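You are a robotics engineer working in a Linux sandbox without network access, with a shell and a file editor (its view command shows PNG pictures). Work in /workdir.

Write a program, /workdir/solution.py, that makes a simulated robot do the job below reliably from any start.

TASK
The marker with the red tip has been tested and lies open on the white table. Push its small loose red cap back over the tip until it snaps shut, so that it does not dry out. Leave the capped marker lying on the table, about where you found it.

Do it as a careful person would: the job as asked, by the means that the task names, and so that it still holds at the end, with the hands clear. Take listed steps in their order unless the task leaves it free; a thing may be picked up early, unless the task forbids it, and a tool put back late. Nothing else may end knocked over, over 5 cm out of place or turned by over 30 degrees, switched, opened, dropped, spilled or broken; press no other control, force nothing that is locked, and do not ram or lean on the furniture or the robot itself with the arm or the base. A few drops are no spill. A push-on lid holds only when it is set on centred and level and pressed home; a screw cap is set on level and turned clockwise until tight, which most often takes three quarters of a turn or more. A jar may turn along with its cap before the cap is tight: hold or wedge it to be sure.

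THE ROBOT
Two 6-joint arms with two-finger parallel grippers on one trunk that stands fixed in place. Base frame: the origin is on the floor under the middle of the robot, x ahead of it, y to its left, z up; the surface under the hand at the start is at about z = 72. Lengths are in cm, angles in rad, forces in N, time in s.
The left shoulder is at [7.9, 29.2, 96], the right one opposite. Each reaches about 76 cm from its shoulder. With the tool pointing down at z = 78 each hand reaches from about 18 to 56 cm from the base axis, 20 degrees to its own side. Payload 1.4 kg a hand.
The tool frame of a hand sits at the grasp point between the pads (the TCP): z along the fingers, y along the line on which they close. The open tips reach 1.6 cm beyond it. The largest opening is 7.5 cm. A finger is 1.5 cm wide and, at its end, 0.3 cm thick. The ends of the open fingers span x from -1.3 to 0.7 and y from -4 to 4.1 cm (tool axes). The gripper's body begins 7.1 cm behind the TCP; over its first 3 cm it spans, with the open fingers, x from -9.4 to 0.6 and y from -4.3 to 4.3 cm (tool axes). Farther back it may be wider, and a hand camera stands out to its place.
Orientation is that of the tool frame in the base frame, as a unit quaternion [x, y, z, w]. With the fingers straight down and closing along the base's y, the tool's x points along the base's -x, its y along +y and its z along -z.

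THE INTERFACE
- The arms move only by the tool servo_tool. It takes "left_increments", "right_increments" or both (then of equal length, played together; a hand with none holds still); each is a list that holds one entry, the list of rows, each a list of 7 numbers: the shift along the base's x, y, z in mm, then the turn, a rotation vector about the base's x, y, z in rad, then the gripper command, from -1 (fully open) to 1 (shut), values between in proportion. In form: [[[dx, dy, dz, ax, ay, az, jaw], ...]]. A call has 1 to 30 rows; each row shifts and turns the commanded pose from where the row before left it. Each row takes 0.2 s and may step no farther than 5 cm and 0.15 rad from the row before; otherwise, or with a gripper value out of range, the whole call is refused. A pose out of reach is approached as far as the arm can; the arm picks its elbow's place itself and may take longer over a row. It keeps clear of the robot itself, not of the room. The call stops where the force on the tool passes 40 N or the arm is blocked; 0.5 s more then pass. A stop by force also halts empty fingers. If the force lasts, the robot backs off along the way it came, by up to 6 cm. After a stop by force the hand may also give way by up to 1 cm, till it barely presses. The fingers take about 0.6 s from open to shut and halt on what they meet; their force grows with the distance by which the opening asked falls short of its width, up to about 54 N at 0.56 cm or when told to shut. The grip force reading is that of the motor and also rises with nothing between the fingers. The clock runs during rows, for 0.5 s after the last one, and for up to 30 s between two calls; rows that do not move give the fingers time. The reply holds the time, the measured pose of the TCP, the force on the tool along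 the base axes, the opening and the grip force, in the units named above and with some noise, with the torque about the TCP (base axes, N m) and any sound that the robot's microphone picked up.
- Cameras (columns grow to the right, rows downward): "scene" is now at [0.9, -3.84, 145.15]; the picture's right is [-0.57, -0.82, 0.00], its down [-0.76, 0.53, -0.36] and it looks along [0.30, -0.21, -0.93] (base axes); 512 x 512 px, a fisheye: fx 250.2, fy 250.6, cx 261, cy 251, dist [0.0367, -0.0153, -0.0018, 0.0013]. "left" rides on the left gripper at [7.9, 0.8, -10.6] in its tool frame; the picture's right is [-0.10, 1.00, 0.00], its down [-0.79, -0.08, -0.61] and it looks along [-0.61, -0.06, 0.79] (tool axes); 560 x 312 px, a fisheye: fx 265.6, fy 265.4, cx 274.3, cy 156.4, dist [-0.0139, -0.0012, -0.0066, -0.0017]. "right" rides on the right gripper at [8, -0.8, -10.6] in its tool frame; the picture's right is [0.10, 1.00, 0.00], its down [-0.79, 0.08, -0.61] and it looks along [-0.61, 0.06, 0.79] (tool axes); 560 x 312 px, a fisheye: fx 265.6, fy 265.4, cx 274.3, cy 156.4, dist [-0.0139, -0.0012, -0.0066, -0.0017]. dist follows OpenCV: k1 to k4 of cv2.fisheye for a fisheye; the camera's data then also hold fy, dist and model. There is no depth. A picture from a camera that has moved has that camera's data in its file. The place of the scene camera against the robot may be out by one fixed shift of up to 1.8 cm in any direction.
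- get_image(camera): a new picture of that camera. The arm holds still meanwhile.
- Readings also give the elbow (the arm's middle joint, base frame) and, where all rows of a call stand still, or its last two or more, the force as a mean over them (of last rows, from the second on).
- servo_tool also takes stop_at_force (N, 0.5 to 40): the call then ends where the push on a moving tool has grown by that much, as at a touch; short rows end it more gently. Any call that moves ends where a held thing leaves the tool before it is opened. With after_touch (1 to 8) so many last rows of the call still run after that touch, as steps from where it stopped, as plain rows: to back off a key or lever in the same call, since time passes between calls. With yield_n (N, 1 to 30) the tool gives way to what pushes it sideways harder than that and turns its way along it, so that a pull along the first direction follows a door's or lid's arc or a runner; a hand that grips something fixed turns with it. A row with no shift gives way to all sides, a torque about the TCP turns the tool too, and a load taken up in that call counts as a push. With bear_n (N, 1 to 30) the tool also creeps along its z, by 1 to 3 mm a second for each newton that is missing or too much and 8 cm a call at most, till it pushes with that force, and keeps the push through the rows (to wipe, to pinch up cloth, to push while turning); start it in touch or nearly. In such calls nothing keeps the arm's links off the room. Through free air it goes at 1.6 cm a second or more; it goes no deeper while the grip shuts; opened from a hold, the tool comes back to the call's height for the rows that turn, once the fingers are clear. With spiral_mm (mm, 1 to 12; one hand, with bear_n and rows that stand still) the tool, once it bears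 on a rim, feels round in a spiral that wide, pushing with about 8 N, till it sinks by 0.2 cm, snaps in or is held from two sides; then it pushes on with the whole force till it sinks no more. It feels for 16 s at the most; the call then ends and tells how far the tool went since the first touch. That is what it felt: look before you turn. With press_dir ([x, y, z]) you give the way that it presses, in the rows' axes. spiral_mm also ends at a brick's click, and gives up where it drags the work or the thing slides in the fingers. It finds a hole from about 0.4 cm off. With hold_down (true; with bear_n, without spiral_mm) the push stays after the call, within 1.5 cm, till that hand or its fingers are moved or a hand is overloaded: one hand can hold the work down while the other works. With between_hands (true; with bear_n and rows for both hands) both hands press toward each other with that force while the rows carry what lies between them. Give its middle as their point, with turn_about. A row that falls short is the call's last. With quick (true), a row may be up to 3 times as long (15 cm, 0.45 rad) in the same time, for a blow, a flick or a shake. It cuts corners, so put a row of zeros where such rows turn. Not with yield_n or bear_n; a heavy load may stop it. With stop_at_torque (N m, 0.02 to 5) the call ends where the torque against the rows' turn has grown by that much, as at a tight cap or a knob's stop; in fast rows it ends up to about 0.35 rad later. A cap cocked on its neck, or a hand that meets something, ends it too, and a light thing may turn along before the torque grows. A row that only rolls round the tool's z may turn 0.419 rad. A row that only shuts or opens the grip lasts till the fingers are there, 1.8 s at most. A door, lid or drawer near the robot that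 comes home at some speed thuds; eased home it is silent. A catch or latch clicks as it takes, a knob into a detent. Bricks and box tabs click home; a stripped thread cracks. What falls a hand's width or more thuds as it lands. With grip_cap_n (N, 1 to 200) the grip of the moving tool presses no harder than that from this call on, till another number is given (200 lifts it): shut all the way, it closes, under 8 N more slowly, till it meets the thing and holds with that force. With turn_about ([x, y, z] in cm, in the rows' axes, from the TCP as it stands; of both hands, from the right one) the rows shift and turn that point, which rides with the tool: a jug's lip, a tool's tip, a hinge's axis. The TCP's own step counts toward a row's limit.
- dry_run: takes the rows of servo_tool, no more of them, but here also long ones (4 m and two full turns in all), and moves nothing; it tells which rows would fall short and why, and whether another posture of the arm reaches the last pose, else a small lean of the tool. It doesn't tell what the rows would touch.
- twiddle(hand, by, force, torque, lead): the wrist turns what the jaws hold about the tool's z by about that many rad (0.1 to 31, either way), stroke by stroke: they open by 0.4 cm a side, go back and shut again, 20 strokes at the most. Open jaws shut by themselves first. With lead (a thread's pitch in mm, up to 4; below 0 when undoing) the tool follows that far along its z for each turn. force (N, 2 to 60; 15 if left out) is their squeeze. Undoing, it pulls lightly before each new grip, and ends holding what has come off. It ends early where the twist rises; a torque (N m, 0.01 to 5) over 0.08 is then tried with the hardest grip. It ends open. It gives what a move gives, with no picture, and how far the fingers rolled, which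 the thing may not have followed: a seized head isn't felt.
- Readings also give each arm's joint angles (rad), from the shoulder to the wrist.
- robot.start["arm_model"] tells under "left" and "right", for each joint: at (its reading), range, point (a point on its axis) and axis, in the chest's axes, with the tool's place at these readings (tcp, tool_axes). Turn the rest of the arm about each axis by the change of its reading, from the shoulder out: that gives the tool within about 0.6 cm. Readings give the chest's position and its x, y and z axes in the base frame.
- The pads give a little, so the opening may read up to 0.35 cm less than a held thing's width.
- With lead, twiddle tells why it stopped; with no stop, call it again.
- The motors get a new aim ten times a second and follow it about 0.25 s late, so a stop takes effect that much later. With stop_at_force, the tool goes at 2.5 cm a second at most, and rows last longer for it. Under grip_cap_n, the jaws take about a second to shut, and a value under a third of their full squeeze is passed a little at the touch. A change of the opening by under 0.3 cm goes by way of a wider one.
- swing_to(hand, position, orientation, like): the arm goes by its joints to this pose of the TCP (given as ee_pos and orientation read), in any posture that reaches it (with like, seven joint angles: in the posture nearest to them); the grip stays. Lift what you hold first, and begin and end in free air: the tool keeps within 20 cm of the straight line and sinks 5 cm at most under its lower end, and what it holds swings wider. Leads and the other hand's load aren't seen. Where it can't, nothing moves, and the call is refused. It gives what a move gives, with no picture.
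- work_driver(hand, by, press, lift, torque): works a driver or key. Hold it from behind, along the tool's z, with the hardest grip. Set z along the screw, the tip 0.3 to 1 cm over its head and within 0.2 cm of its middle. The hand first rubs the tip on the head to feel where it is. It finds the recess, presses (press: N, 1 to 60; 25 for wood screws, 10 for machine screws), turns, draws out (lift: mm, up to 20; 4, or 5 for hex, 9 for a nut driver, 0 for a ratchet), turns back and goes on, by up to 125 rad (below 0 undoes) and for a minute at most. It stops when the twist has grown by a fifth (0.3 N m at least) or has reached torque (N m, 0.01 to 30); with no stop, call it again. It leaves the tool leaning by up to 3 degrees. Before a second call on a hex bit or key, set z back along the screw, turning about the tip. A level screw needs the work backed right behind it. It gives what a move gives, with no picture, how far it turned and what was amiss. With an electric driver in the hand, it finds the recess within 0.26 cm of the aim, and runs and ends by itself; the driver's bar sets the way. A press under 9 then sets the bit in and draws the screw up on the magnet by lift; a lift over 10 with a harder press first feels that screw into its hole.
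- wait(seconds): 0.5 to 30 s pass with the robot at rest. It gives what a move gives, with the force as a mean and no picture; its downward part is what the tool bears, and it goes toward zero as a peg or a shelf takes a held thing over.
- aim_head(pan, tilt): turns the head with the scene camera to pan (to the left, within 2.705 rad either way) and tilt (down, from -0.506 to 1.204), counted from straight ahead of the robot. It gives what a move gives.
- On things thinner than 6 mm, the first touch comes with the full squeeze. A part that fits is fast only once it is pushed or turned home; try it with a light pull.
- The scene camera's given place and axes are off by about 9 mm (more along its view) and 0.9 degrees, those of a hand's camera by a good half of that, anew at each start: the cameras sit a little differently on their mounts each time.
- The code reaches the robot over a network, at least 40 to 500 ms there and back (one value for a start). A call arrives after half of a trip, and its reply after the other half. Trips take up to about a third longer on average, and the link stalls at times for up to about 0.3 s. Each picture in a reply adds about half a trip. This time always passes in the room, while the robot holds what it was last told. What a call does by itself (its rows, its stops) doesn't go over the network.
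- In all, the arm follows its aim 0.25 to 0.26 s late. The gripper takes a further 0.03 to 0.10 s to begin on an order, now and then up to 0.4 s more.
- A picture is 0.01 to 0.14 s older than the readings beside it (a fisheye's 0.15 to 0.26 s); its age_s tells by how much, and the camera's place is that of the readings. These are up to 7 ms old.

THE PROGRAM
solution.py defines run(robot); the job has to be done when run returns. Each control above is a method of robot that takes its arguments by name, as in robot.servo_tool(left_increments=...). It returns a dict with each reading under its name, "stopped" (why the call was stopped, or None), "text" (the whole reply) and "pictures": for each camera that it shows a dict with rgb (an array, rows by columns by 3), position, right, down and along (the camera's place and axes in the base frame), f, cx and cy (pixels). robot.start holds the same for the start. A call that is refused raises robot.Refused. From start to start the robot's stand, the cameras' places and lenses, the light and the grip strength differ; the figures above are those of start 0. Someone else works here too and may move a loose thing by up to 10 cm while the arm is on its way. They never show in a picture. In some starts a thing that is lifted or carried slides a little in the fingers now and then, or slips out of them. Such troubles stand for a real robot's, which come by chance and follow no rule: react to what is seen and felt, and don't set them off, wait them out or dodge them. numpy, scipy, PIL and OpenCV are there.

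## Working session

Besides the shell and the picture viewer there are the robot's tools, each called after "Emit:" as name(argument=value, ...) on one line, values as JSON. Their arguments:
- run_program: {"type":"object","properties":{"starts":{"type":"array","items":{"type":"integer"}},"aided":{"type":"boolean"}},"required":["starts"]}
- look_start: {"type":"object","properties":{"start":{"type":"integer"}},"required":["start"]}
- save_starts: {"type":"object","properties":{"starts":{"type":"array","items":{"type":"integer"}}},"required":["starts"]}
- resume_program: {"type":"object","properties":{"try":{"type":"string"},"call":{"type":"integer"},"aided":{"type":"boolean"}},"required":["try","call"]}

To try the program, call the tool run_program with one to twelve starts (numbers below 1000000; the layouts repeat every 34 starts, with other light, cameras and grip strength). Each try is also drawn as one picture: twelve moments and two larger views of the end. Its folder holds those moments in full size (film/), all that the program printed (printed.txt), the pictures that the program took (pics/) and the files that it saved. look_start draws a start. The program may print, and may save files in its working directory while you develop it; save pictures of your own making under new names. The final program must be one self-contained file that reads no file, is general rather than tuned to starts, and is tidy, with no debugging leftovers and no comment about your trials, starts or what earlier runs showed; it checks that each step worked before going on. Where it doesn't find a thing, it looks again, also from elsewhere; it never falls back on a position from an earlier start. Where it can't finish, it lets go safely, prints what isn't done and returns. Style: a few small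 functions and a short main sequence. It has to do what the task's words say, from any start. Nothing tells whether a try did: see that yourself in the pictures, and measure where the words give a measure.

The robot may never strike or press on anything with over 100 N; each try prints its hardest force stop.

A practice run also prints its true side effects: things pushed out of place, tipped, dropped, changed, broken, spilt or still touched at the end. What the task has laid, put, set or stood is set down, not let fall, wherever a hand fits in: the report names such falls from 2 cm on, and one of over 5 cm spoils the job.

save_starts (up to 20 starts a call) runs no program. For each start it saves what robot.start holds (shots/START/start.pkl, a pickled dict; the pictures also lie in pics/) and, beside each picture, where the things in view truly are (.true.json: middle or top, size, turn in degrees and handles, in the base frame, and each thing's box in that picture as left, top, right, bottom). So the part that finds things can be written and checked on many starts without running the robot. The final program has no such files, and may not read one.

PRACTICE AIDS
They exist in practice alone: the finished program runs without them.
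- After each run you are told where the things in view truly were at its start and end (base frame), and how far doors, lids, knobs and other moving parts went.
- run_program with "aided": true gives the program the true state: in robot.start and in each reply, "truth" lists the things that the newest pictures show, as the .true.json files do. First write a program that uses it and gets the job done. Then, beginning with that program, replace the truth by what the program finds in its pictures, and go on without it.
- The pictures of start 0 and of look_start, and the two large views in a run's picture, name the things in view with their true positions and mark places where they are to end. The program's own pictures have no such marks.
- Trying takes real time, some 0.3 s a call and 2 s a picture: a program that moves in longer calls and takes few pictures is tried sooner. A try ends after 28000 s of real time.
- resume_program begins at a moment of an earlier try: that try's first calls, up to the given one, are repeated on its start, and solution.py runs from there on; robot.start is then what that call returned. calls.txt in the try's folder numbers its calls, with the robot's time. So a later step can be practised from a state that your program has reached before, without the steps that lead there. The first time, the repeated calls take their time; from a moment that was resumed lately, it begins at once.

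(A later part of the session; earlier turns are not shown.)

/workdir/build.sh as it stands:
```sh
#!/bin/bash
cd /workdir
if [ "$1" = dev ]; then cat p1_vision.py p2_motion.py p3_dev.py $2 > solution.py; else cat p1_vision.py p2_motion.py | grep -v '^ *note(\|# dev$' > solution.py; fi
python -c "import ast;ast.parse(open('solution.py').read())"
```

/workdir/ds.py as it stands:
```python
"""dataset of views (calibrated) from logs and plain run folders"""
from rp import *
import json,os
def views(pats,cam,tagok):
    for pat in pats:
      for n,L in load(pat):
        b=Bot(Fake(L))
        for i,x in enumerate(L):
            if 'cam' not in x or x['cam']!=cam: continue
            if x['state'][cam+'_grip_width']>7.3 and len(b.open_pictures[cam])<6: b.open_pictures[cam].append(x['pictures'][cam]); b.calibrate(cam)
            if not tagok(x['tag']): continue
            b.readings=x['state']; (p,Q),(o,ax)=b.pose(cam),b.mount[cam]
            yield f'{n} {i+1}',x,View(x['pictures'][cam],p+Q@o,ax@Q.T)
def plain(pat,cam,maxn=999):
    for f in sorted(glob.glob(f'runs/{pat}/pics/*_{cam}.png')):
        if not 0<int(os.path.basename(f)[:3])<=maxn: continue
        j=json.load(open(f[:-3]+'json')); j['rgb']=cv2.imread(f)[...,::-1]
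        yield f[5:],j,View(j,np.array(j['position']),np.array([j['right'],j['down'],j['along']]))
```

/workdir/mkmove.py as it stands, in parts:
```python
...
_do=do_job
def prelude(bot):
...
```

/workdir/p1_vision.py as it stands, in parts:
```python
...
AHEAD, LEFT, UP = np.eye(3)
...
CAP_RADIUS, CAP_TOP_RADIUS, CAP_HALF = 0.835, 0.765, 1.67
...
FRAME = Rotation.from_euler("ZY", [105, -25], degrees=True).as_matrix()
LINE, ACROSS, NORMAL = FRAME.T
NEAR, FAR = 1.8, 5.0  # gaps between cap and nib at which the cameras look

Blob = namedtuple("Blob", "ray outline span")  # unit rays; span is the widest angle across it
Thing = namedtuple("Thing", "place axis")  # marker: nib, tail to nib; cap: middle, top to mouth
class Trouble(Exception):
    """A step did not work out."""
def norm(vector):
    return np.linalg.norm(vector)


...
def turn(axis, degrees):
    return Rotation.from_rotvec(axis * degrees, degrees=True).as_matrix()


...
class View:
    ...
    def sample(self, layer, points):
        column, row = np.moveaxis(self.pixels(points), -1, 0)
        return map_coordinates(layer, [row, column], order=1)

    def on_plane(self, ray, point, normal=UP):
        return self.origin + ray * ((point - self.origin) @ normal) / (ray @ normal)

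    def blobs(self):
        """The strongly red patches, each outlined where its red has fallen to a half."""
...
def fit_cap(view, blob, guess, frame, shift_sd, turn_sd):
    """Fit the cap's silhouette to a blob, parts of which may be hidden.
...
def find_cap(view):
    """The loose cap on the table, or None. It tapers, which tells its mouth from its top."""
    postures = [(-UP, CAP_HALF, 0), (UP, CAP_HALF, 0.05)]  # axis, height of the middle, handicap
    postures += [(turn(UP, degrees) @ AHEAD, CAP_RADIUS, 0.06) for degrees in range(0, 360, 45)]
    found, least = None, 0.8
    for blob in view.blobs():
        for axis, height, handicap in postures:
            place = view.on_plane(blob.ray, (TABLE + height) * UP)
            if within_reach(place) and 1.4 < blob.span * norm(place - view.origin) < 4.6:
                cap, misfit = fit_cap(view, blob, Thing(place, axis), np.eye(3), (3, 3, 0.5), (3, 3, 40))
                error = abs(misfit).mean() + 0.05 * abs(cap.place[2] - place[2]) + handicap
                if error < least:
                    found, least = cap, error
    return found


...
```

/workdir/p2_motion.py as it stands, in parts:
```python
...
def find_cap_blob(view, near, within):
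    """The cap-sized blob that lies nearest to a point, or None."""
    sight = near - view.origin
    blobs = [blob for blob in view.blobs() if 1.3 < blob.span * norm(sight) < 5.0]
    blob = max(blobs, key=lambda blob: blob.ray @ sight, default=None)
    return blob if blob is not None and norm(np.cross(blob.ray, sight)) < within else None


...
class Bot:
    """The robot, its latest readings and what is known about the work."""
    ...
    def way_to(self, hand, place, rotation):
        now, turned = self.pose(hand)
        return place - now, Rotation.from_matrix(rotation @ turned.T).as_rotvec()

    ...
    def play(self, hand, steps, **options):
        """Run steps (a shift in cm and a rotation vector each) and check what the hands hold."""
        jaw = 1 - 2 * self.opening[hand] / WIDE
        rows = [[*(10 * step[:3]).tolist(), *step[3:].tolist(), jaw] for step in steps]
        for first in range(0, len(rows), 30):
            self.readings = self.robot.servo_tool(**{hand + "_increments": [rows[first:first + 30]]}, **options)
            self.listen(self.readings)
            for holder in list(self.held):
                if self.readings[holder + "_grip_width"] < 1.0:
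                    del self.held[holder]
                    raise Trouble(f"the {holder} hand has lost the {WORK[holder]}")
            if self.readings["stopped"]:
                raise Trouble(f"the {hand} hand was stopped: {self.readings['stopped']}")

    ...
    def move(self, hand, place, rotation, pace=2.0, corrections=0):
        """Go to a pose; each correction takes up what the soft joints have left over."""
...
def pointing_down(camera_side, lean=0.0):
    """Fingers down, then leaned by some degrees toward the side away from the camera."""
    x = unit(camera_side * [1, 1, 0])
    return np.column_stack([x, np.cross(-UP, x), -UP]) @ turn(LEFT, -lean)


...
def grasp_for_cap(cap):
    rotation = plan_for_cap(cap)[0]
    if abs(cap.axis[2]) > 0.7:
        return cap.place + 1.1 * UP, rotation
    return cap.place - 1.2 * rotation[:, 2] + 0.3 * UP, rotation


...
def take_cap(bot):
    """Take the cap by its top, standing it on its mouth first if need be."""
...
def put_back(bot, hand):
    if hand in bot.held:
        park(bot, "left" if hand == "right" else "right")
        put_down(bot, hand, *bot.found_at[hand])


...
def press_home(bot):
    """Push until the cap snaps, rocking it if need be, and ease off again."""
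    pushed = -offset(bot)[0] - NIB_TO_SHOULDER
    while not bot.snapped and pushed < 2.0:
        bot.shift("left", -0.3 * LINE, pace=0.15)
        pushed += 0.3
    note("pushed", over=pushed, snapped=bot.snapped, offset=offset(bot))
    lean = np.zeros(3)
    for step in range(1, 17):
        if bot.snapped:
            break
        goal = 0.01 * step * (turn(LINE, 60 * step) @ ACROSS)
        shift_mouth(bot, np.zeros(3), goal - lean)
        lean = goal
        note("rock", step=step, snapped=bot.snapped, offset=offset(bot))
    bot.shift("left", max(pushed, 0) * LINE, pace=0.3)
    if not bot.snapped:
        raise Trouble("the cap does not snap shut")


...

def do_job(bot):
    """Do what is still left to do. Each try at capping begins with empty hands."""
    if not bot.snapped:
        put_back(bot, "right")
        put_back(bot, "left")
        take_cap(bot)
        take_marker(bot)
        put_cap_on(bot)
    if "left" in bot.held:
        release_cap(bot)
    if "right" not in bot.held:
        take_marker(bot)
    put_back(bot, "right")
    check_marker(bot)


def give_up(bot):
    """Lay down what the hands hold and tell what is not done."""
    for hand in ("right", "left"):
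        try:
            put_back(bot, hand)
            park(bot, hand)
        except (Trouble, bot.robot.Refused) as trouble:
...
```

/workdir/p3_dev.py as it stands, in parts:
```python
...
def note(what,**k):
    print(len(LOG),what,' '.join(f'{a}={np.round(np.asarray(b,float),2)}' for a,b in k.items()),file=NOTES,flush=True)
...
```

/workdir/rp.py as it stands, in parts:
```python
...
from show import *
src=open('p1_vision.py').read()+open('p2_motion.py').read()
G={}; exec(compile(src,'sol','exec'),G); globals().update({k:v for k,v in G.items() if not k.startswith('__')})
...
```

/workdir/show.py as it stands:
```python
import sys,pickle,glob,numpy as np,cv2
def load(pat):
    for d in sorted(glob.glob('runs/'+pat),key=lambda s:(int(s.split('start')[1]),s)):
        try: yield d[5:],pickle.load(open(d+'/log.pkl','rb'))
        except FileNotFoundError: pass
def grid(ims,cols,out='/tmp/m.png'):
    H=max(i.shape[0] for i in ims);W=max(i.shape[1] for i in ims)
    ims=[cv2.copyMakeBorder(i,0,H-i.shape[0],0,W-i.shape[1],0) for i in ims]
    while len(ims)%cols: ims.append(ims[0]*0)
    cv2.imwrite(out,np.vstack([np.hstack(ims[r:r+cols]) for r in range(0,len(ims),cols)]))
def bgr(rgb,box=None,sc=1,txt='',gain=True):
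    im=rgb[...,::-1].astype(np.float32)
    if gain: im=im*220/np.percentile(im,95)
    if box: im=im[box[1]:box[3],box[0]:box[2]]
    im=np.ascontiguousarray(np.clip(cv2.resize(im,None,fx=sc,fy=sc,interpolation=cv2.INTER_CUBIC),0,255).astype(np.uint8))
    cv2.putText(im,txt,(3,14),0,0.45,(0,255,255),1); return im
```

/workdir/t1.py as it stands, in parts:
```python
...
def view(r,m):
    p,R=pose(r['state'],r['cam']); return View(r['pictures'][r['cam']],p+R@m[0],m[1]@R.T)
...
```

View /tmp/m.png

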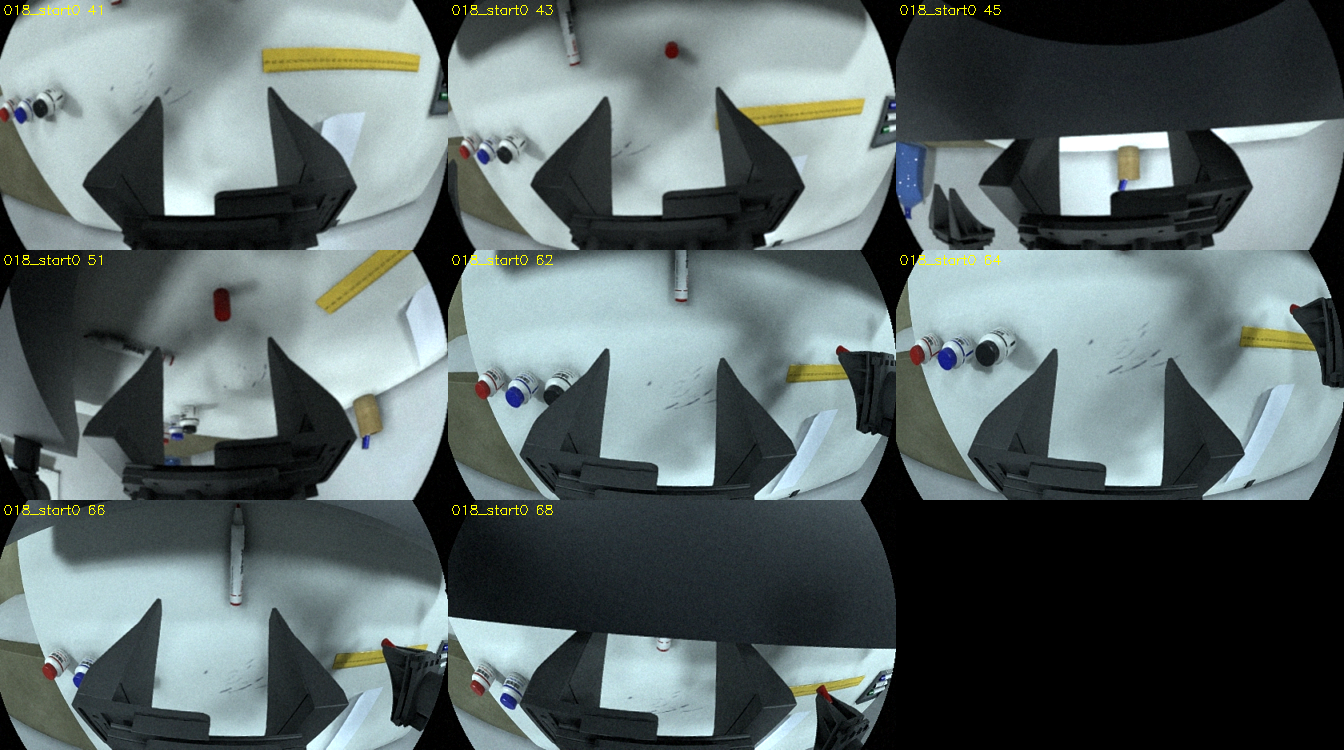

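```bash
cd /workdir && cat > t8.py <<'E'
from ds import *
rows=[]
for n,x,v in views(['012*','013*','014*','017*','018*'],'left',lambda t:'approach' in t):
    if 'c' not in x['T'] or x['T']['c']['tilt']>5: continue
    c0=np.array(x['T']['c']['centre']); b=find_cap_blob(v,c0,3)
    if b is None: continue
    p=v.on_plane(b.ray,73.67*UP); e=[]
    for ax in(-UP,UP):
        cap,mis=fit_cap(v,b,Thing(p,ax),np.eye(3),(3,3,.5),(3,3,40)); e+=[abs(mis).mean()+0.05*abs(cap.place[2]-73.67)]
        if ax[2]<0: top=cap.place+CAP_HALF*UP; ratio=v.sample(v.red,top[None])[0]/v.sample(v.red,(cap.place+np.linspace(-1.2,1.6,8)[:,None]*UP)).max()
    rows.append([norm(p-v.origin),np.degrees(np.arccos(-b.ray[2])),e[0],e[1]-e[0],ratio])
R=np.array(rows); np.set_printoptions(suppress=True,linewidth=150)
for lo,hi in((0,16.5),(16.5,22),(22,50)):
    r=R[(R[:,0]>lo)&(R[:,0]<hi)]; print(len(r)); print(np.percentile(r,[0,10,50,90,100],axis=0).round(2))
print(R[R[:,3]<0].round(2))
E
python t8.py
```

```text
28
[[15.25 45.34  0.18  0.14  0.52]
 [15.63 46.07  0.19  0.16  0.65]
 [16.   47.01  0.22  0.19  0.75]
 [16.45 59.58  0.29  0.22  0.92]
 [16.49 63.69  0.31  0.23  1.01]]
67
[[16.55 38.36  0.15  0.09  0.49]
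 [16.78 40.88  0.16  0.11  0.72]
 [19.91 44.49  0.19  0.16  0.86]
 [20.64 56.26  0.23  0.2   1.  ]
 [21.87 60.89  0.28  0.23  1.  ]]
76
[[25.28  5.96  0.11 -0.18  0.85]
 [25.6   6.53  0.13 -0.15  0.97]
 [27.13 12.4   0.23 -0.    1.  ]
 [30.45 30.6   0.32  0.11  1.  ]
 [35.99 42.21  0.45  0.2   1.  ]]
[[26.9   9.88  0.26 -0.02  1.  ]
 [26.99 10.    0.25 -0.    1.  ]
 [28.64 21.6   0.22 -0.    0.92]
 [27.72 13.35  0.19 -0.02  1.  ]
 [27.58 13.    0.19 -0.03  1.  ]
 [26.99 10.    0.25 -0.    1.  ]
 [27.27 11.2   0.2  -0.03  0.98]
 [26.9   9.88  0.26 -0.02  1.  ]
 [25.71  6.49  0.24 -0.09  1.  ]
 [25.78  6.3   0.19 -0.01  1.  ]
 [25.72  6.58  0.27 -0.11  0.97]
 [25.62  6.43  0.35 -0.09  0.99]
 [25.54  7.06  0.25 -0.11  1.  ]
 [25.66  5.96  0.29 -0.12  1.  ]
 [25.62  6.62  0.31 -0.13  0.98]
 [25.82  6.64  0.41 -0.18  1.  ]
 [25.33  6.45  0.26 -0.07  1.  ]
 [25.62  6.81  0.3  -0.11  1.  ]
 [25.61  6.67  0.32 -0.17  0.99]
 [25.77  6.57  0.3  -0.12  1.  ]
 [25.85  6.64  0.31 -0.05  1.  ]
 [25.82  6.98  0.23 -0.05  1.  ]
 [25.52  7.01  0.25 -0.12  1.  ]
 [25.7   7.05  0.29 -0.14  1.  ]
 [25.46  7.5   0.23 -0.09  1.  ]
 [25.93  6.55  0.29 -0.11  1.  ]
 [25.28  7.31  0.25 -0.1   1.  ]
 [25.85  7.09  0.31 -0.17  0.99]
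 [25.68  7.08  0.33 -0.08  1.  ]
 [25.68  6.26  0.27 -0.14  1.  ]
 [25.66  6.8   0.27 -0.15  0.98]
 [25.58  7.07  0.34 -0.17  0.99]
 [25.75  6.94  0.25 -0.16  1.  ]
 [25.51  7.25  0.29 -0.15  1.  ]
 [25.59  6.86  0.33 -0.15  1.  ]
 [25.74  6.51  0.27 -0.12  0.99]
 [25.83  6.31  0.29 -0.15  0.98]
 [25.67  7.    0.23 -0.06  0.99]
 [25.69  6.85  0.37 -0.15  1.  ]
 [27.46 16.04  0.24 -0.03  1.  ]]
```

```bash
cd /workdir && python - <<'E'
def sub(f,a,b):
    s=open(f).read(); assert s.count(a)==1,(a,s.count(a)); open(f,'w').write(s.replace(a,b))
sub('p1_vision.py','''    """The loose cap on the table, or None. It tapers, which tells its mouth from its top."""
    postures = [(-UP, CAP_HALF, 0), (UP, CAP_HALF, 0.05)]  # axis, height of the middle, handicap
    postures += [(turn(UP, degrees) @ AHEAD, CAP_RADIUS, 0.06) for degrees in range(0, 360, 45)]
    found, least = None, 0.8
    for blob in view.blobs():
        for axis, height, handicap in postures:
''','''    """The loose cap on the table, or None. Its taper tells mouth from top, except from above."""
    lying = [(turn(UP, degrees) @ AHEAD, CAP_RADIUS, 0.06) for degrees in range(0, 360, 45)]
    found, least = None, 0.8
    for blob in view.blobs():
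        standing = [(-UP, CAP_HALF, 0), (UP, CAP_HALF, 0.3 * blob.ray[2] ** 6)]
        for axis, height, handicap in standing + lying:
''')
E
grep -h pushed runs/01[3-8]*/notes.txt | sed 's/.*over=//' | sort -n | awk '{printf "%s/%s ", $1,$3}'; echo; python - <<'E'
from rp import *
for pat in('018_start1','018_start3','017_start4','018_start2'):
  for n,L in load(pat):
    print(n)
    for r in L:
        if 'press_home' in r['tag']:
            print('  L',(np.array(r['left_ee_pos'])@FRAME).round(2),'R',(np.array(r['right_ee_pos'])@FRAME).round(2),'FL',(np.array(r['left_contact_force'])@FRAME).round(0),'FR',(np.array(r['right_contact_force'])@FRAME).round(0),r['left_grip_force'],r['right_grip_force'],'snap' if 'snap' in r['text'] else '')
E
```

```text
0.91/offset=[-2.43 1.0/offset=[-2.41 1.05/offset=[-2.45 1.06/offset=[-2.48 1.15/offset=[-2.53 1.16/offset=[-2.65 1.22/offset=[-2.48 1.24/offset=[-2.55 1.26/offset=[-2.54 1.29/offset=[-2.49 1.31/offset=[-2.57 1.33/offset=[-2.54 1.34/offset=[-2.54 1.34/offset=[-2.59 1.36/offset=[-2.56 1.39/offset=[-2.55 1.4/offset=[-2.55 1.44/offset=[-2.55 1.45/offset=[-2.51 1.45/offset=[-2.6 1.46/offset=[-2.49 1.46/offset=[-2.59 1.47/offset=[-2.56 1.5/offset=[-2.54 1.51/offset=[-2.62 1.52/offset=[-2.55 1.61/offset=[-2.51 1.61/offset=[-2.57 1.62/offset=[-2.58 1.66/offset=[-2.59 1.67/offset=[-2.64 1.83/offset=[-2.96 
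018_start1
  L [ 21.45 -35.06  79.57] R [ 17.28 -35.74  79.54] FL [4. 0. 2.] FR [ 0. -1. -1.] 55.4 55.1 
  L [ 21.25 -35.18  79.63] R [ 17.16 -35.84  79.58] FL [ 4. -0.  2.] FR [-1. -1. -0.] 54.9 55.2 
  L [ 20.97 -35.29  79.64] R [ 16.95 -35.9   79.6 ] FL [5. 0. 2.] FR [-1. -1.  0.] 55.4 55.2 
  L [ 20.67 -35.34  79.66] R [ 16.7  -35.97  79.59] FL [6. 1. 1.] FR [-2. -1.  1.] 54.9 54.9 
  L [ 20.47 -35.38  79.62] R [ 16.56 -36.05  79.6 ] FL [6. 1. 1.] FR [-1. -1.  1.] 54.9 55.3 
  L [ 20.24 -35.36  79.59] R [ 16.4  -36.02  79.6 ] FL [ 7. -1.  1.] FR [-2.  0. -0.] 55.1 55.1 snap
  L [ 21.23 -35.23  79.38] R [ 17.08 -35.75  79.47] FL [-0.  1.  1.] FR [ 0. -0. -0.] 54.3 55.1 
018_start3
  L [ 21.66 -36.32  79.08] R [ 17.12 -35.84  79.74] FL [3. 1. 1.] FR [-0.  0. -0.] 55.0 54.9 
  L [ 21.41 -36.37  79.11] R [ 17.01 -35.91  79.77] FL [5. 1. 1.] FR [-1.  0. -0.] 54.7 54.8 
  L [ 21.15 -36.47  79.14] R [ 16.8  -35.94  79.75] FL [5. 0. 1.] FR [-1.  0. -0.] 54.6 55.0 
  L [ 20.93 -36.49  79.11] R [ 16.6  -36.01  79.76] FL [4. 1. 1.] FR [-2.  0.  1.] 54.8 54.5 
  L [ 20.65 -36.56  79.09] R [ 16.37 -36.08  79.76] FL [5. 1. 2.] FR [-2.  0. -0.] 55.0 54.9 
  L [ 20.33 -36.65  79.09] R [ 16.15 -36.19  79.77] FL [8. 0. 3.] FR [-2.  1.  0.] 54.9 54.9 
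  L [ 20.16 -36.57  79.06] R [ 16.03 -36.21  79.78] FL [7. 0. 1.] FR [-2.  1.  1.] 55.3 55.2 snap
  L [ 21.02 -36.42  78.88] R [ 16.61 -35.93  79.6 ] FL [-2. -0. -2.] FR [-1.  1. -0.] 54.8 55.0 
017_start4
  L [ 21.72 -36.2   78.72] R [ 17.07 -35.39  79.18] FL [ 3. -0.  1.] FR [0. 1. 1.] 57.1 57.1 
  L [ 21.51 -36.32  78.74] R [ 16.92 -35.41  79.17] FL [4. 1. 1.] FR [-1.  1.  1.] 56.8 57.2 
  L [ 21.27 -36.36  78.73] R [ 16.78 -35.43  79.15] FL [ 5. -0.  1.] FR [0. 1. 1.] 57.1 56.9 
  L [ 21.04 -36.39  78.73] R [ 16.61 -35.5   79.17] FL [5. 1. 1.] FR [-1.  1.  2.] 57.3 56.9 
  L [ 20.84 -36.44  78.74] R [ 16.41 -35.52  79.17] FL [5. 2. 1.] FR [-2.  1.  2.] 57.6 56.7 
  L [ 20.54 -36.47  78.7 ] R [ 16.17 -35.55  79.15] FL [7. 0. 1.] FR [-1. -0.  2.] 57.2 56.7 
  L [ 20.24 -36.46  78.73] R [ 16.   -35.59  79.17] FL [6. 1. 1.] FR [-1. -1.  2.] 56.9 57.0 snap
  L [ 20.99 -36.42  78.72] R [ 16.55 -35.44  79.15] FL [-2. -0.  1.] FR [-0.  1.  1.] 56.7 56.6 
018_start2
  L [ 21.94 -35.34  78.47] R [ 17.5  -35.47  79.06] FL [4. 0. 1.] FR [-0. -0. -0.] 56.6 56.3 
  L [ 21.75 -35.33  78.47] R [ 17.38 -35.49  79.05] FL [ 5. -0.  2.] FR [-2.  0. -1.] 57.1 57.0 
  L [ 21.45 -35.41  78.44] R [ 17.13 -35.56  79.02] FL [5. 1. 1.] FR [-2. -0.  1.] 57.7 57.0 
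  L [ 21.21 -35.43  78.44] R [ 16.92 -35.61  79.07] FL [5. 0. 2.] FR [-2. -0.  1.] 57.0 56.5 
  L [ 20.93 -35.43  78.42] R [ 16.75 -35.63  79.01] FL [ 6. -0.  2.] FR [-1. -0.  1.] 57.0 57.3 snap
  L [ 21.32 -35.43  78.32] R [ 17.03 -35.53  78.95] FL [-4. -0. -1.] FR [-0.  0.  0.] 57.1 56.6 
```

```bash
cd /workdir && python - <<'E'
def sub(f,a,b):
    s=open(f).read(); assert s.count(a)==1,(a,s.count(a)); open(f,'w').write(s.replace(a,b))
sub('p2_motion.py','pushed < 2.0:','pushed < MOST_PUSH:')
sub('p1_vision.py','''at which the cameras look
''','''at which the cameras look
MOST_PUSH = 3.0  # how far the soft arms are sent beyond the place where the cap is home
''')
E
python mkmove.py 0:28.5,3:27,-10,0 && python - <<'E'
import pickle
K={n:tuple(round(v) for v in s['left_ee_pos']+s['right_ee_pos']) for n in(0,1,2,3) for s in[pickle.load(open(f'/workdir/shots/{n}/start.pkl','rb'))]}
s=open('/workdir/p4_mov.py').read().split('def do_job')[0]
s+=f'K={K!r}\n'+'''
def do_job(bot):
    global find_cap,MOST_PUSH,press_home
    if not hasattr(bot,'pre'):
        bot.pre=1; s=bot.robot.start; p=np.r_[s['left_ee_pos'],s['right_ee_pos']]; n=min(K,key=lambda q:norm(p-K[q]))
        if n==0: prelude(bot)
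        if n==1: MOST_PUSH=0.6
        if n==2:
            real=find_cap
            def flipped(view):
                c=real(view); return c and Thing(c.place,-c.axis)
            find_cap=flipped
            try: take_cap(bot); put_back(bot,'left')
            finally: find_cap=real; note('PRELUDE DONE')
        if n==3:
            real=press_home
            def once(bot):
                global press_home
                press_home=real; raise Trouble('practice stop')
            press_home=once
    _do(bot)
'''
open('/workdir/p4_mix.py','w').write(s)
E
./build.sh dev p4_mix.py
```

```text
(no output)
```

Emit:
run_program(starts=[0,1,2,3], aided=true)

```text
start 0: the program ran to its end; ended at 426 s after 280 calls; force stops 0; side effects: none; picture: runs/019_start0/film.png
truly, at the start (base frame, cm): marker middle [31.4, -10.0, 72.8], turned -90.0 degrees; refill pot cap middle [40.5, -27.5, 77.2], turned -2.0 degrees; ruler middle [38.8, 24.0, 72.1], turned -88.0 degrees; marker cap middle [38.0, 4.0, 73.7], turned -90.0 degrees; ink refill pot middle [40.5, -27.5, 74.8], turned -2.0 degrees; refill pot cap middle [41.0, -35.5, 77.2], turned -16.0 degrees; ink refill pot middle [41.0, -35.5, 74.8], turned -16.0 degrees; refill pot cap middle [40.0, -43.5, 77.2], turned -32.0 degrees; ink refill pot middle [40.0, -43.5, 74.8], turned -32.0 degrees; paper strip middle [63.1, 22.6, 72.4], its own corners [[48.2, 27.2, 72.0], [48.3, 17.9, 73.8], [78.0, 18.2, 73.3], [77.9, 27.6, 72.0]], 100% lying open; marker cap middle [37.8, 51.8, 73.2], turned 178.0 degrees; marker cap middle [44.1, 51.8, 73.2], turned 2.0 degrees
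truly, at the end (base frame, cm): marker middle [27.3, -10.3, 72.8], turned -89.0 degrees; refill pot cap middle [40.5, -27.5, 77.2], turned -2.0 degrees; ink refill pot middle [40.5, -27.5, 74.8], turned -2.0 degrees; refill pot cap middle [41.0, -35.5, 77.2], turned -16.0 degrees; ink refill pot middle [41.0, -35.5, 74.8], turned -16.0 degrees; ruler middle [38.8, 24.0, 72.1], turned -88.0 degrees; marker cap middle [28.8, 2.6, 73.7], turned -107.0 degrees; refill pot cap middle [40.0, -43.5, 77.2], turned -32.0 degrees; ink refill pot middle [40.0, -43.5, 74.8], turned -32.0 degrees; paper strip middle [63.1, 22.6, 72.4], its own corners [[48.2, 27.2, 72.0], [48.3, 17.9, 73.8], [78.0, 18.2, 73.3], [77.9, 27.6, 72.0]], 100% lying open; marker cap middle [37.8, 51.8, 73.2], turned 178.0 degrees; marker cap middle [44.1, 51.8, 73.2], turned 2.0 degrees; marker middle [40.8, 56.7, 73.1], turned -2.0 degrees
Setback: the right hand has missed the marker.
Setback: the right hand has missed the marker.
Setback: the right hand has missed the marker.
Setback: the right hand has missed the marker.
Setback: the right hand has missed the marker.
Setback: the right hand has missed the marker.
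Not done: capping the marker.

start 1: the program ran to its end; ended at 141 s after 123 calls; force stops 0; side effects: none; picture: runs/019_start1/film.png
truly, at the start (base frame, cm): marker middle [36.4, -10.0, 72.8], turned -90.0 degrees; refill pot cap middle [45.5, -27.5, 77.2], turned -2.0 degrees; ink refill pot middle [45.5, -27.5, 74.8], turned -2.0 degrees; refill pot cap middle [46.0, -35.5, 77.2], turned -16.0 degrees; ink refill pot middle [46.0, -35.5, 74.8], turned -16.0 degrees; marker cap middle [43.0, 4.0, 73.7], turned -90.0 degrees; refill pot cap middle [45.0, -43.5, 77.2], turned -32.0 degrees; ink refill pot middle [45.0, -43.5, 74.8], turned -32.0 degrees; ruler middle [43.8, 24.0, 72.1], turned -88.0 degrees
truly, at the end (base frame, cm): marker middle [36.4, -10.1, 72.8], turned -91.0 degrees; marker cap middle [30.9, -10.0, 72.9], turned 88.0 degrees; refill pot cap middle [45.5, -27.5, 77.2], turned -2.0 degrees; ink refill pot middle [45.5, -27.5, 74.8], turned -2.0 degrees; ruler middle [43.8, 24.0, 72.1], turned -88.0 degrees; refill pot cap middle [46.0, -35.5, 77.2], turned -16.0 degrees; ink refill pot middle [46.0, -35.5, 74.8], turned -16.0 degrees; refill pot cap middle [45.0, -43.5, 77.2], turned -32.0 degrees; ink refill pot middle [45.0, -43.5, 74.8], turned -32.0 degrees; paper strip middle [68.1, 22.6, 72.4], its own corners [[53.2, 27.2, 72.0], [53.3, 17.9, 73.8], [83.0, 18.2, 73.3], [82.9, 27.6, 72.0]], 100% lying open; marker cap middle [42.8, 51.8, 73.2], turned 178.0 degrees; marker cap middle [49.1, 51.8, 73.2], turned 2.0 degrees
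The marker is capped and lies where it was found.

start 2: the program ran to its end; ended at 248 s after 164 calls; force stops 0; side effects: none; picture: runs/019_start2/film.png
truly, at the start (base frame, cm): marker middle [36.4, -15.0, 72.8], turned -90.0 degrees; refill pot cap middle [45.5, -32.5, 77.2], turned -2.0 degrees; ink refill pot middle [45.5, -32.5, 74.8], turned -2.0 degrees; refill pot cap middle [46.0, -40.5, 77.2], turned -16.0 degrees; marker cap middle [43.0, -1.0, 73.7], turned -90.0 degrees; ink refill pot middle [46.0, -40.5, 74.8], turned -16.0 degrees; refill pot cap middle [45.0, -48.5, 77.2], turned -32.0 degrees; ruler middle [43.8, 19.0, 72.1], turned -88.0 degrees; ink refill pot middle [45.0, -48.5, 74.8], turned -32.0 degrees
truly, at the end (base frame, cm): marker middle [36.4, -15.1, 72.8], turned -91.0 degrees; marker cap middle [30.9, -15.0, 72.9], turned 89.0 degrees; refill pot cap middle [45.5, -32.5, 77.2], turned -2.0 degrees; ink refill pot middle [45.5, -32.5, 74.8], turned -2.0 degrees; ruler middle [43.8, 19.0, 72.1], turned -88.0 degrees; refill pot cap middle [46.0, -40.5, 77.2], turned -16.0 degrees; ink refill pot middle [46.0, -40.5, 74.8], turned -16.0 degrees; refill pot cap middle [45.0, -48.5, 77.2], turned -32.0 degrees; ink refill pot middle [45.0, -48.5, 74.8], turned -32.0 degrees; marker cap middle [42.8, 46.8, 73.2], turned 178.0 degrees; marker cap middle [49.1, 46.8, 73.2], turned 2.0 degrees; paper strip middle [68.1, 17.6, 72.4], its own corners [[53.2, 22.2, 72.0], [53.3, 12.9, 73.8], [83.0, 13.2, 73.3], [82.9, 22.6, 72.0]], 100% lying open; marker middle [45.8, 51.7, 73.1], turned -2.0 degrees; marker middle [42.8, 52.3, 73.1], turned 178.0 degrees; tray of untested markers middle [47.5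, 52.0, 72.7], turned -90.0 degrees; marker middle [49.1, 52.3, 73.1], turned 2.0 degrees
Setback: the left hand cannot reach [34.4 -1.7 80.1].
The marker is capped and lies where it was found.

start 3: the program ran to its end; ended at 269 s after 220 calls; force stops 0; side effects: none; picture: runs/019_start3/film.png
truly, at the start (base frame, cm): marker middle [41.4, -10.0, 72.8], turned -90.0 degrees; refill pot cap middle [50.5, -27.5, 77.2], turned -2.0 degrees; ink refill pot middle [50.5, -27.5, 74.8], turned -2.0 degrees; refill pot cap middle [51.0, -35.5, 77.2], turned -16.0 degrees; ink refill pot middle [51.0, -35.5, 74.8], turned -16.0 degrees; refill pot cap middle [50.0, -43.5, 77.2], turned -32.0 degrees; marker cap middle [48.0, 4.0, 73.7], turned -90.0 degrees; ink refill pot middle [50.0, -43.5, 74.8], turned -32.0 degrees; ruler middle [48.8, 24.0, 72.1], turned -88.0 degrees
truly, at the end (base frame, cm): marker middle [41.5, -9.6, 72.8], turned -90.0 degrees; marker cap middle [36.0, -9.6, 72.9], turned 90.0 degrees; refill pot cap middle [50.5, -27.5, 77.2], turned -2.0 degrees; ink refill pot middle [50.5, -27.5, 74.8], turned -2.0 degrees; ruler middle [48.8, 24.0, 72.1], turned -88.0 degrees; refill pot cap middle [51.0, -35.5, 77.2], turned -16.0 degrees; ink refill pot middle [51.0, -35.5, 74.8], turned -16.0 degrees; refill pot cap middle [50.0, -43.5, 77.2], turned -32.0 degrees; ink refill pot middle [50.0, -43.5, 74.8], turned -32.0 degrees; marker cap middle [47.8, 51.8, 73.2], turned 178.0 degrees; paper strip middle [73.1, 22.6, 72.4], its own corners [[58.2, 27.2, 72.0], [58.3, 17.9, 73.8], [88.0, 18.2, 73.3], [87.9, 27.6, 72.0]], 100% lying open; marker cap middle [54.1, 51.8, 73.2], turned 2.0 degrees
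Setback: practice stop.
The marker is capped and lies where it was found.
```

```bash
cd /workdir; F="s/servo_tool//; s/out of reach, approached as far as the arm can//"; grep -v 'steer e' runs/019_start0/notes.txt | sed "$F" | cut -c1-190 | sed -n '7,28p'; python - <<'E'
import pickle,numpy as np
L=pickle.load(open('runs/019_start0/log.pkl','rb'))
k=[i for i,r in enumerate(L) if r['tag'].startswith('take_marker')][:22]
for i in k:
    r=L[i]
    if 'cam' not in r: print(i+1,r['tag'],r['right_ee_pos'],r['right_grip_width'],r['right_contact_force'])
for i in range(25,38):
    r=L[i]
    if 'cam' not in r: print(i+1,r['tag'],r['right_ee_pos'],r['right_grip_width'],r['right_contact_force'])
E
echo; grep 'rock\|pushed\|heard' runs/019_start1/notes.txt | cut -c1-120; echo; grep 'cap place\|PRELUDE\|reach\|heard' runs/019_start2/notes.txt | sed "$F"| cut -c1-190;  grep 'pic left take' runs/019_start2/notes.txt | cut -c1-120
```

```text
35 prelude/put_down/move/shift ["right hand : row 3 (row 3: the arm would meet the robot's body; short by 0.7 cm and 0.0 rad)"] None 
36 prelude/put_down/move/shift ["right hand : row 1 (row 1: the arm would meet the robot's body; short by 0.6 cm and 0.0 rad)"] None 
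37 prelude/put_down/touch_down ["right hand : row 1 (row 1: the arm would meet the robot's body; short by 0.0 cm and 0.0 rad)"] None 
40 PRELUDE DONE 
43   pic left take_cap/approach/search t=66.6 m[27.3, -10.3, 72.8] 90 c[28.1, 2.2, 73.7] 0 
45   pic left take_cap/approach/search t=68.6 m[27.3, -10.3, 72.8] 90 c[28.1, 2.2, 73.7] 0 
47   pic left take_cap/approach t=72.0 m[27.3, -10.3, 72.8] 90 c[28.1, 2.2, 73.7] 0 
50   pic left take_cap/approach t=75.3 m[27.3, -10.3, 72.8] 90 c[28.1, 2.2, 73.7] 0 
50 cap place=[28.36  3.05 73.01] axis=[-0.02  0.01 -1.  ]
58   pic right take_marker/approach/search t=88.7 m[27.3, -10.3, 72.8] 90 c[32.9, 15.0, 78.0] 2 
60   pic right take_marker/approach/search t=90.7 m[27.3, -10.3, 72.8] 90 c[32.9, 15.0, 78.0] 2 
62   pic right take_marker/approach/search t=93.1 m[27.3, -10.3, 72.8] 90 c[32.9, 15.0, 78.0] 2 
64   pic right take_marker/approach t=95.4 m[27.3, -10.3, 72.8] 90 c[32.9, 15.0, 78.0] 2 
67   pic right take_marker/approach t=98.5 m[27.3, -10.3, 72.8] 90 c[32.9, 15.0, 78.0] 2 
68 take_marker/move/shift ["right hand : row 3 (row 3: the arm would meet the robot's body; short by 0.6 cm and 0.0 rad)"] None 
69 take_marker/move/shift ["right hand : row 1 (row 1: the arm would meet the robot's body; short by 0.5 cm and 0.0 rad)"] None 
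70 take_marker/touch_down ["right hand : row 1 (row 1: the arm would meet the robot's body; short by 0.0 cm and 0.0 rad)"] None 
84   pic left take_cap/approach/search t=128.6 m[27.3, -10.3, 72.8] 90 c[28.0, 2.3, 73.7] 0 
86   pic left take_cap/approach/search t=130.6 m[27.3, -10.3, 72.8] 90 c[28.0, 2.3, 73.7] 0 
88   pic left take_cap/approach t=134.0 m[27.3, -10.3, 72.8] 90 c[28.0, 2.3, 73.7] 0 
91   pic left take_cap/approach t=137.3 m[27.3, -10.3, 72.8] 90 c[28.0, 2.3, 73.7] 0 
91 cap place=[28.3   3.18 73.07] axis=[-0.02  0.   -1.  ]
56 take_marker/park/move/shift [33.06, -26.07, 90.04] 4.22 [-1.9, 0.7, -0.6]
57 take_marker/approach/search/shift [31.02, -12.09, 88.09] 7.5 [-6.7, -3.0, -0.7]
59 take_marker/approach/search/shift [37.95, -11.66, 88.13] 7.5 [-1.5, -0.6, -0.2]
61 take_marker/approach/search/shift [24.15, -12.35, 87.57] 7.5 [3.1, 1.0, 0.2]
63 take_marker/approach/move/shift [24.88, -9.8, 81.06] 7.5 [-0.3, -1.1, 2.0]
65 take_marker/approach/move/shift [25.07, -10.0, 76.36] 4.19 [1.1, 1.4, 0.2]
66 take_marker/approach/move/shift [25.04, -10.1, 76.38] 4.19 [-0.1, 0.9, -1.9]
68 take_marker/move/shift [25.18, -10.1, 75.71] 4.19 [-1.1, 0.2, 2.1]
69 take_marker/move/shift [25.18, -10.11, 75.71] 4.19 [0.1, 0.8, 1.9]
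70 take_marker/touch_down [25.17, -10.11, 75.71] 4.19 [-0.8, 0.1, 1.5]
71 take_marker/close_on/set_fingers [25.14, -10.17, 75.56] 0.0 [-0.4, 0.5, 1.0]
72 take_marker/close_on/set_fingers [25.1, -10.19, 75.52] 4.22 [-1.4, -0.9, 0.5]
95 take_marker/park/move/shift [33.13, -26.0, 90.1] 4.22 [-0.2, 1.3, 1.2]
96 take_marker/approach/search/shift [30.87, -12.16, 87.89] 7.5 [-1.8, -1.9, -0.2]
98 take_marker/approach/search/shift [37.85, -11.68, 88.15] 7.5 [-7.2, -2.6, -0.4]
26 prelude/take_marker/approach/move/shift [29.29, -9.71, 76.53] 4.19 [0.4, -0.5, 1.6]
28 prelude/take_marker/move/shift [29.14, -9.81, 74.03] 4.19 [-0.3, 0.2, 2.5]
29 prelude/take_marker/move/shift [29.17, -9.68, 73.94] 4.19 [0.5, -0.9, 1.3]
30 prelude/take_marker/touch_down [29.17, -9.64, 73.62] 4.19 [-2.0, -2.6, 6.6]
31 prelude/take_marker/close_on/set_fingers [29.17, -9.74, 73.6] 1.43 [-2.5, -2.2, 6.3]
32 prelude/take_marker/close_on/shift [28.7, -10.02, 75.89] 1.43 [0.8, -1.1, -3.1]
33 prelude/put_down/move/shift [24.87, -10.2, 76.88] 1.43 [1.1, -0.1, -1.6]
34 prelude/put_down/move/shift [24.84, -10.2, 76.82] 1.43 [2.0, 1.4, -0.7]
35 prelude/put_down/move/shift [24.95, -9.93, 75.73] 1.43 [0.9, -0.6, 1.3]
36 prelude/put_down/move/shift [24.95, -9.94, 75.73] 1.43 [0.9, -0.7, 1.0]
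37 prelude/put_down/touch_down [24.94, -9.94, 75.72] 1.43 [1.4, -0.9, 2.0]
38 prelude/put_down/set_fingers [24.88, -10.01, 75.62] 4.22 [1.0, -1.0, 1.5]

110 pushed over=0.63 snapped=0.0 offset=[-2.38 -0.05  0.14]
111 rock step=1.0 snapped=0.0 offset=[-2.39 -0.06  0.12]
112 put_cap_on/press_home/shift_mouth/shift ['heard: snap'] None 
112 rock step=2.0 snapped=1.0 offset=[-2.46 -0.    0.14]

9 cap place=[43.33 -1.09 73.89] axis=[0.04 0.01 1.  ]
22 take_cap/approach/move/shift ['left hand : row 3 (row 3: joint 4 at its end (1 is at the shoulder); short by 0.2 cm and 0.052 rad)'] None 
22 PRELUDE DONE 
30 cap place=[37.92  0.79 72.83] axis=[-0.77 -0.64  0.02]
50 cap place=[38.96  1.86 72.89] axis=[-0.53 -0.85  0.04]
67 cap place=[38.97  2.11 73.58] axis=[-0.  0. -1.]
153 put_cap_on/press_home/shift ['heard: snap'] None 
4   pic left take_cap/approach/search t=3.7 m[36.4, -15.0, 72.8] 90 c[43.0, -1.0, 73.7] 0 
6   pic left take_cap/approach t=7.0 m[36.4, -15.0, 72.8] 90 c[43.0, -1.0, 73.7] 0 
9   pic left take_cap/approach t=10.6 m[36.4, -15.0, 72.8] 90 c[43.0, -1.0, 73.7] 0 
21   pic left take_cap/approach/search t=35.4 m[36.4, -15.0, 72.8] 90 c[38.0, 1.1, 72.8] 91 
25   pic left take_cap/approach/search t=40.4 m[36.4, -15.0, 72.8] 90 c[38.0, 1.1, 72.8] 91 
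27   pic left take_cap/approach t=43.5 m[36.4, -15.0, 72.8] 90 c[38.0, 1.1, 72.8] 91 
30   pic left take_cap/approach t=47.1 m[36.4, -15.0, 72.8] 90 c[38.0, 1.1, 72.8] 91 
45   pic left take_cap/approach/search t=75.0 m[36.4, -15.0, 72.8] 90 c[39.3, 2.1, 72.8] 91 
47   pic left take_cap/approach t=78.5 m[36.4, -15.0, 72.8] 90 c[39.3, 2.1, 72.8] 91 
50   pic left take_cap/approach t=81.8 m[36.4, -15.0, 72.8] 90 c[39.3, 2.1, 72.8] 91 
62   pic left take_cap/approach/search t=107.9 m[36.4, -15.0, 72.8] 90 c[38.9, 2.5, 73.7] 0 
64   pic left take_cap/approach t=111.2 m[36.4, -15.0, 72.8] 90 c[38.9, 2.5, 73.7] 0 
67   pic left take_cap/approach t=114.4 m[36.4, -15.0, 72.8] 90 c[38.9, 2.5, 73.7] 0 
```

```bash
cd /workdir && python - <<'E'
import pickle,numpy as np
from scipy.spatial.transform import Rotation as R
L=pickle.load(open('runs/019_start2/log.pkl','rb'))
for i in range(9,24):
    r=L[i]
    if 'cam' in r: continue
    M=R.from_quat(r['left_orientation']).as_matrix()
    print(i+1,r['tag'][9:],r['left_ee_pos'],np.round(M[:,2],2),np.round(M[:,0],2),len(r['call']['left_increments'][0]),r['left_joint angles'])
print(L[21]['text'][:900])
print(L[0]['arm_model']['left']['range'])
E
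cp solution.py /tmp/keep.py; cat p1_vision.py p2_motion.py > solution.py; cat >> solution.py <<'E'

def note(*a,**k): pass
def run(robot):
    bot=Bot(robot); out=open('dry.txt','w')
    bot.move('right',np.array([33,-12,84.]),pointing_down(-AHEAD)); bot.move('left',np.array([36,14,86.]),pointing_down(-AHEAD,10))
    def ok(h,p,R):
        s,w=bot.way_to(h,p,R); r=robot.dry_run(**{h+'_increments':[[[*(s*10/6).tolist(),*(w/6).tolist(),-1]]*6]})
        t=r['text']; return 'B' if "robot's body" in t else 'J' if 'joint' in t and 'end' in t else 'S' if 'short' in t and 'short by' in t else '.'
    for y in(-2,-10,-20):
        for lean in(0,-10,-20,-28):
            print('right y',y,'lean',lean,' '.join(f"{x}{ok('right',np.array([x,y,73.3]),pointing_down(-AHEAD,lean))}" for x in(20,22,24,26,27,28,29)),file=out)
    bot.move('right',np.array([33,-26,90.]),pointing_down(-AHEAD))
    for x,y in((28,4),(29,8),(31,11),(34,13),(38,14),(31,-3),(35,-6),(43,-11),(58,4),(55,-3),(50,-8)):
        p,R=grasp_for_cap(Thing(np.array([x,y,73.3]),-UP))
        print('left',x,y,[ok('left',p-c*R[:,2],R) for c in(0,3,7)],file=out)
    out.close()
E
```

```text
10 move/shift [43.32, -1.16, 75.04] [ 0.7   0.05 -0.71] [-0.71 -0.06 -0.71] 6 [0.836, 0.815, 0.0, 1.784, -0.005, 2.162, 0.745]
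11 close_on/set_fingers [43.38, -1.24, 75.02] [ 0.71  0.05 -0.71] [-0.7  -0.06 -0.71] 4 [0.836, 0.817, 0.0, 1.782, -0.007, 2.162, 0.747]
12 close_on/shift [43.12, -0.98, 77.37] [ 0.7   0.06 -0.72] [-0.71 -0.05 -0.7 ] 5 [0.836, 0.752, 0.0, 1.775, 0.084, 2.162, 0.745]
13 put_down/move/shift [39.37, 1.73, 78.87] [-0.39 -0.33 -0.86] [-0.66 -0.55  0.51] 14 [0.443, 1.117, 0.0, 1.079, 1.183, 1.084, 1.077]
14 put_down/move/shift [39.09, 1.94, 77.9] [-0.41 -0.34 -0.85] [-0.65 -0.54  0.53] 2 [0.438, 1.145, 0.0, 1.079, 1.182, 1.07, 1.065]
15 put_down/move/shift [39.05, 1.97, 75.44] [-0.41 -0.34 -0.85] [-0.65 -0.54  0.53] 5 [0.438, 1.197, 0.0, 1.08, 1.129, 1.07, 1.065]
16 put_down/move/shift [38.94, 2.08, 75.07] [-0.41 -0.34 -0.85] [-0.66 -0.53  0.53] 2 [0.436, 1.197, 0.0, 1.094, 1.108, 1.07, 1.054]
17 put_down/touch_down [38.87, 2.12, 73.75] [-0.41 -0.34 -0.84] [-0.65 -0.53  0.54] 8 [0.435, 1.229, 0.0, 1.091, 1.087, 1.065, 1.054]
18 put_down/set_fingers [38.97, 1.93, 73.85] [-0.41 -0.35 -0.84] [-0.65 -0.53  0.54] 4 [0.436, 1.229, 0.0, 1.089, 1.082, 1.056, 1.056]
19 put_down/shift [41.83, 4.7, 79.02] [-0.42 -0.34 -0.84] [-0.64 -0.54  0.55] 10 [0.36, 1.237, 0.0, 0.857, 1.367, 1.08, 0.972]
20 approach/search/shift [38.24, 3.22, 87.89] [-0.18 -0.01 -0.98] [-0.98 -0.    0.18] 8 [0.593, 0.955, 0.0, 0.876, 1.457, 1.468, 0.588]
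22 approach/move/shift [37.82, 2.7, 87.85] [-0.15  0.06 -0.99] [-0.96  0.23  0.16] 22 [0.651, 1.012, 0.0, 0.764, 1.522, 1.529, 0.407]Traceback (most recent call last):
  File "<stdin>", line 8, in <module>
KeyError: 'left_increments'
```

Emit:
run_program(starts=[0,4], aided=true)

```text
start 0: the program ran to its end; ended at 38 s after 120 calls; force stops 0; side effects: none; picture: runs/020_start0/film.png
truly, at the start (base frame, cm): marker middle [31.4, -10.0, 72.8], turned -90.0 degrees; refill pot cap middle [40.5, -27.5, 77.2], turned -2.0 degrees; ruler middle [38.8, 24.0, 72.1], turned -88.0 degrees; marker cap middle [38.0, 4.0, 73.7], turned -90.0 degrees; ink refill pot middle [40.5, -27.5, 74.8], turned -2.0 degrees; refill pot cap middle [41.0, -35.5, 77.2], turned -16.0 degrees; ink refill pot middle [41.0, -35.5, 74.8], turned -16.0 degrees; refill pot cap middle [40.0, -43.5, 77.2], turned -32.0 degrees; ink refill pot middle [40.0, -43.5, 74.8], turned -32.0 degrees; paper strip middle [63.1, 22.6, 72.4], its own corners [[48.2, 27.2, 72.0], [48.3, 17.9, 73.8], [78.0, 18.2, 73.3], [77.9, 27.6, 72.0]], 100% lying open; marker cap middle [37.8, 51.8, 73.2], turned 178.0 degrees; marker cap middle [44.1, 51.8, 73.2], turned 2.0 degrees
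truly, at the end (base frame, cm): marker middle [31.4, -10.0, 72.8], turned -90.0 degrees; refill pot cap middle [40.5, -27.5, 77.2], turned -2.0 degrees; marker cap middle [38.0, 4.0, 73.7], turned -90.0 degrees; ink refill pot middle [40.5, -27.5, 74.8], turned -2.0 degrees; refill pot cap middle [41.0, -35.5, 77.2], turned -16.0 degrees; ruler middle [38.8, 24.0, 72.1], turned -88.0 degrees; ink refill pot middle [41.0, -35.5, 74.8], turned -16.0 degrees; refill pot cap middle [40.0, -43.5, 77.2], turned -32.0 degrees; ink refill pot middle [40.0, -43.5, 74.8], turned -32.0 degrees; paper strip middle [63.1, 22.6, 72.4], its own corners [[48.2, 27.2, 72.0], [48.3, 17.9, 73.8], [78.0, 18.2, 73.3], [77.9, 27.6, 72.0]], 100% lying open; marker cap middle [37.8, 51.8, 73.2], turned 178.0 degrees; marker cap middle [44.1, 51.8, 73.2], turned 2.0 degrees; marker middle [40.8, 56.7, 73.1], turned -2.0 degrees

start 4: the program ran to its end; ended at 25 s after 120 calls; force stops 0; side effects: none; picture: runs/020_start4/film.png
truly, at the start (base frame, cm): marker middle [31.4, -10.0, 72.8], turned -90.0 degrees; marker cap middle [38.0, 4.0, 73.7], turned -90.0 degrees; ruler middle [38.8, 24.0, 72.1], turned -88.0 degrees; refill pot cap middle [40.5, -27.5, 77.2], turned -2.0 degrees; ink refill pot middle [40.5, -27.5, 74.8], turned -2.0 degrees; refill pot cap middle [41.0, -35.5, 77.2], turned -16.0 degrees; paper strip middle [63.1, 22.6, 72.4], its own corners [[48.2, 27.2, 72.0], [48.3, 17.9, 73.8], [78.0, 18.2, 73.3], [77.9, 27.6, 72.0]], 100% lying open; ink refill pot middle [41.0, -35.5, 74.8], turned -16.0 degrees; refill pot cap middle [40.0, -43.5, 77.2], turned -32.0 degrees; ink refill pot middle [40.0, -43.5, 74.8], turned -32.0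 degrees; marker cap middle [37.8, 51.8, 73.2], turned 178.0 degrees; marker cap middle [44.1, 51.8, 73.2], turned 2.0 degrees
truly, at the end (base frame, cm): marker middle [31.4, -10.0, 72.8], turned -90.0 degrees; refill pot cap middle [40.5, -27.5, 77.2], turned -2.0 degrees; marker cap middle [38.0, 4.0, 73.7], turned -90.0 degrees; ruler middle [38.8, 24.0, 72.1], turned -88.0 degrees; ink refill pot middle [40.5, -27.5, 74.8], turned -2.0 degrees; refill pot cap middle [41.0, -35.5, 77.2], turned -16.0 degrees; ink refill pot middle [41.0, -35.5, 74.8], turned -16.0 degrees; refill pot cap middle [40.0, -43.5, 77.2], turned -32.0 degrees; ink refill pot middle [40.0, -43.5, 74.8], turned -32.0 degrees; paper strip middle [63.1, 22.6, 72.4], its own corners [[48.2, 27.2, 72.0], [48.3, 17.9, 73.8], [78.0, 18.2, 73.3], [77.9, 27.6, 72.0]], 100% lying open; marker cap middle [37.8, 51.8, 73.2], turned 178.0 degrees; marker cap middle [44.1, 51.8, 73.2], turned 2.0 degrees; marker middle [40.8, 56.7, 73.1], turned -2.0 degrees
```

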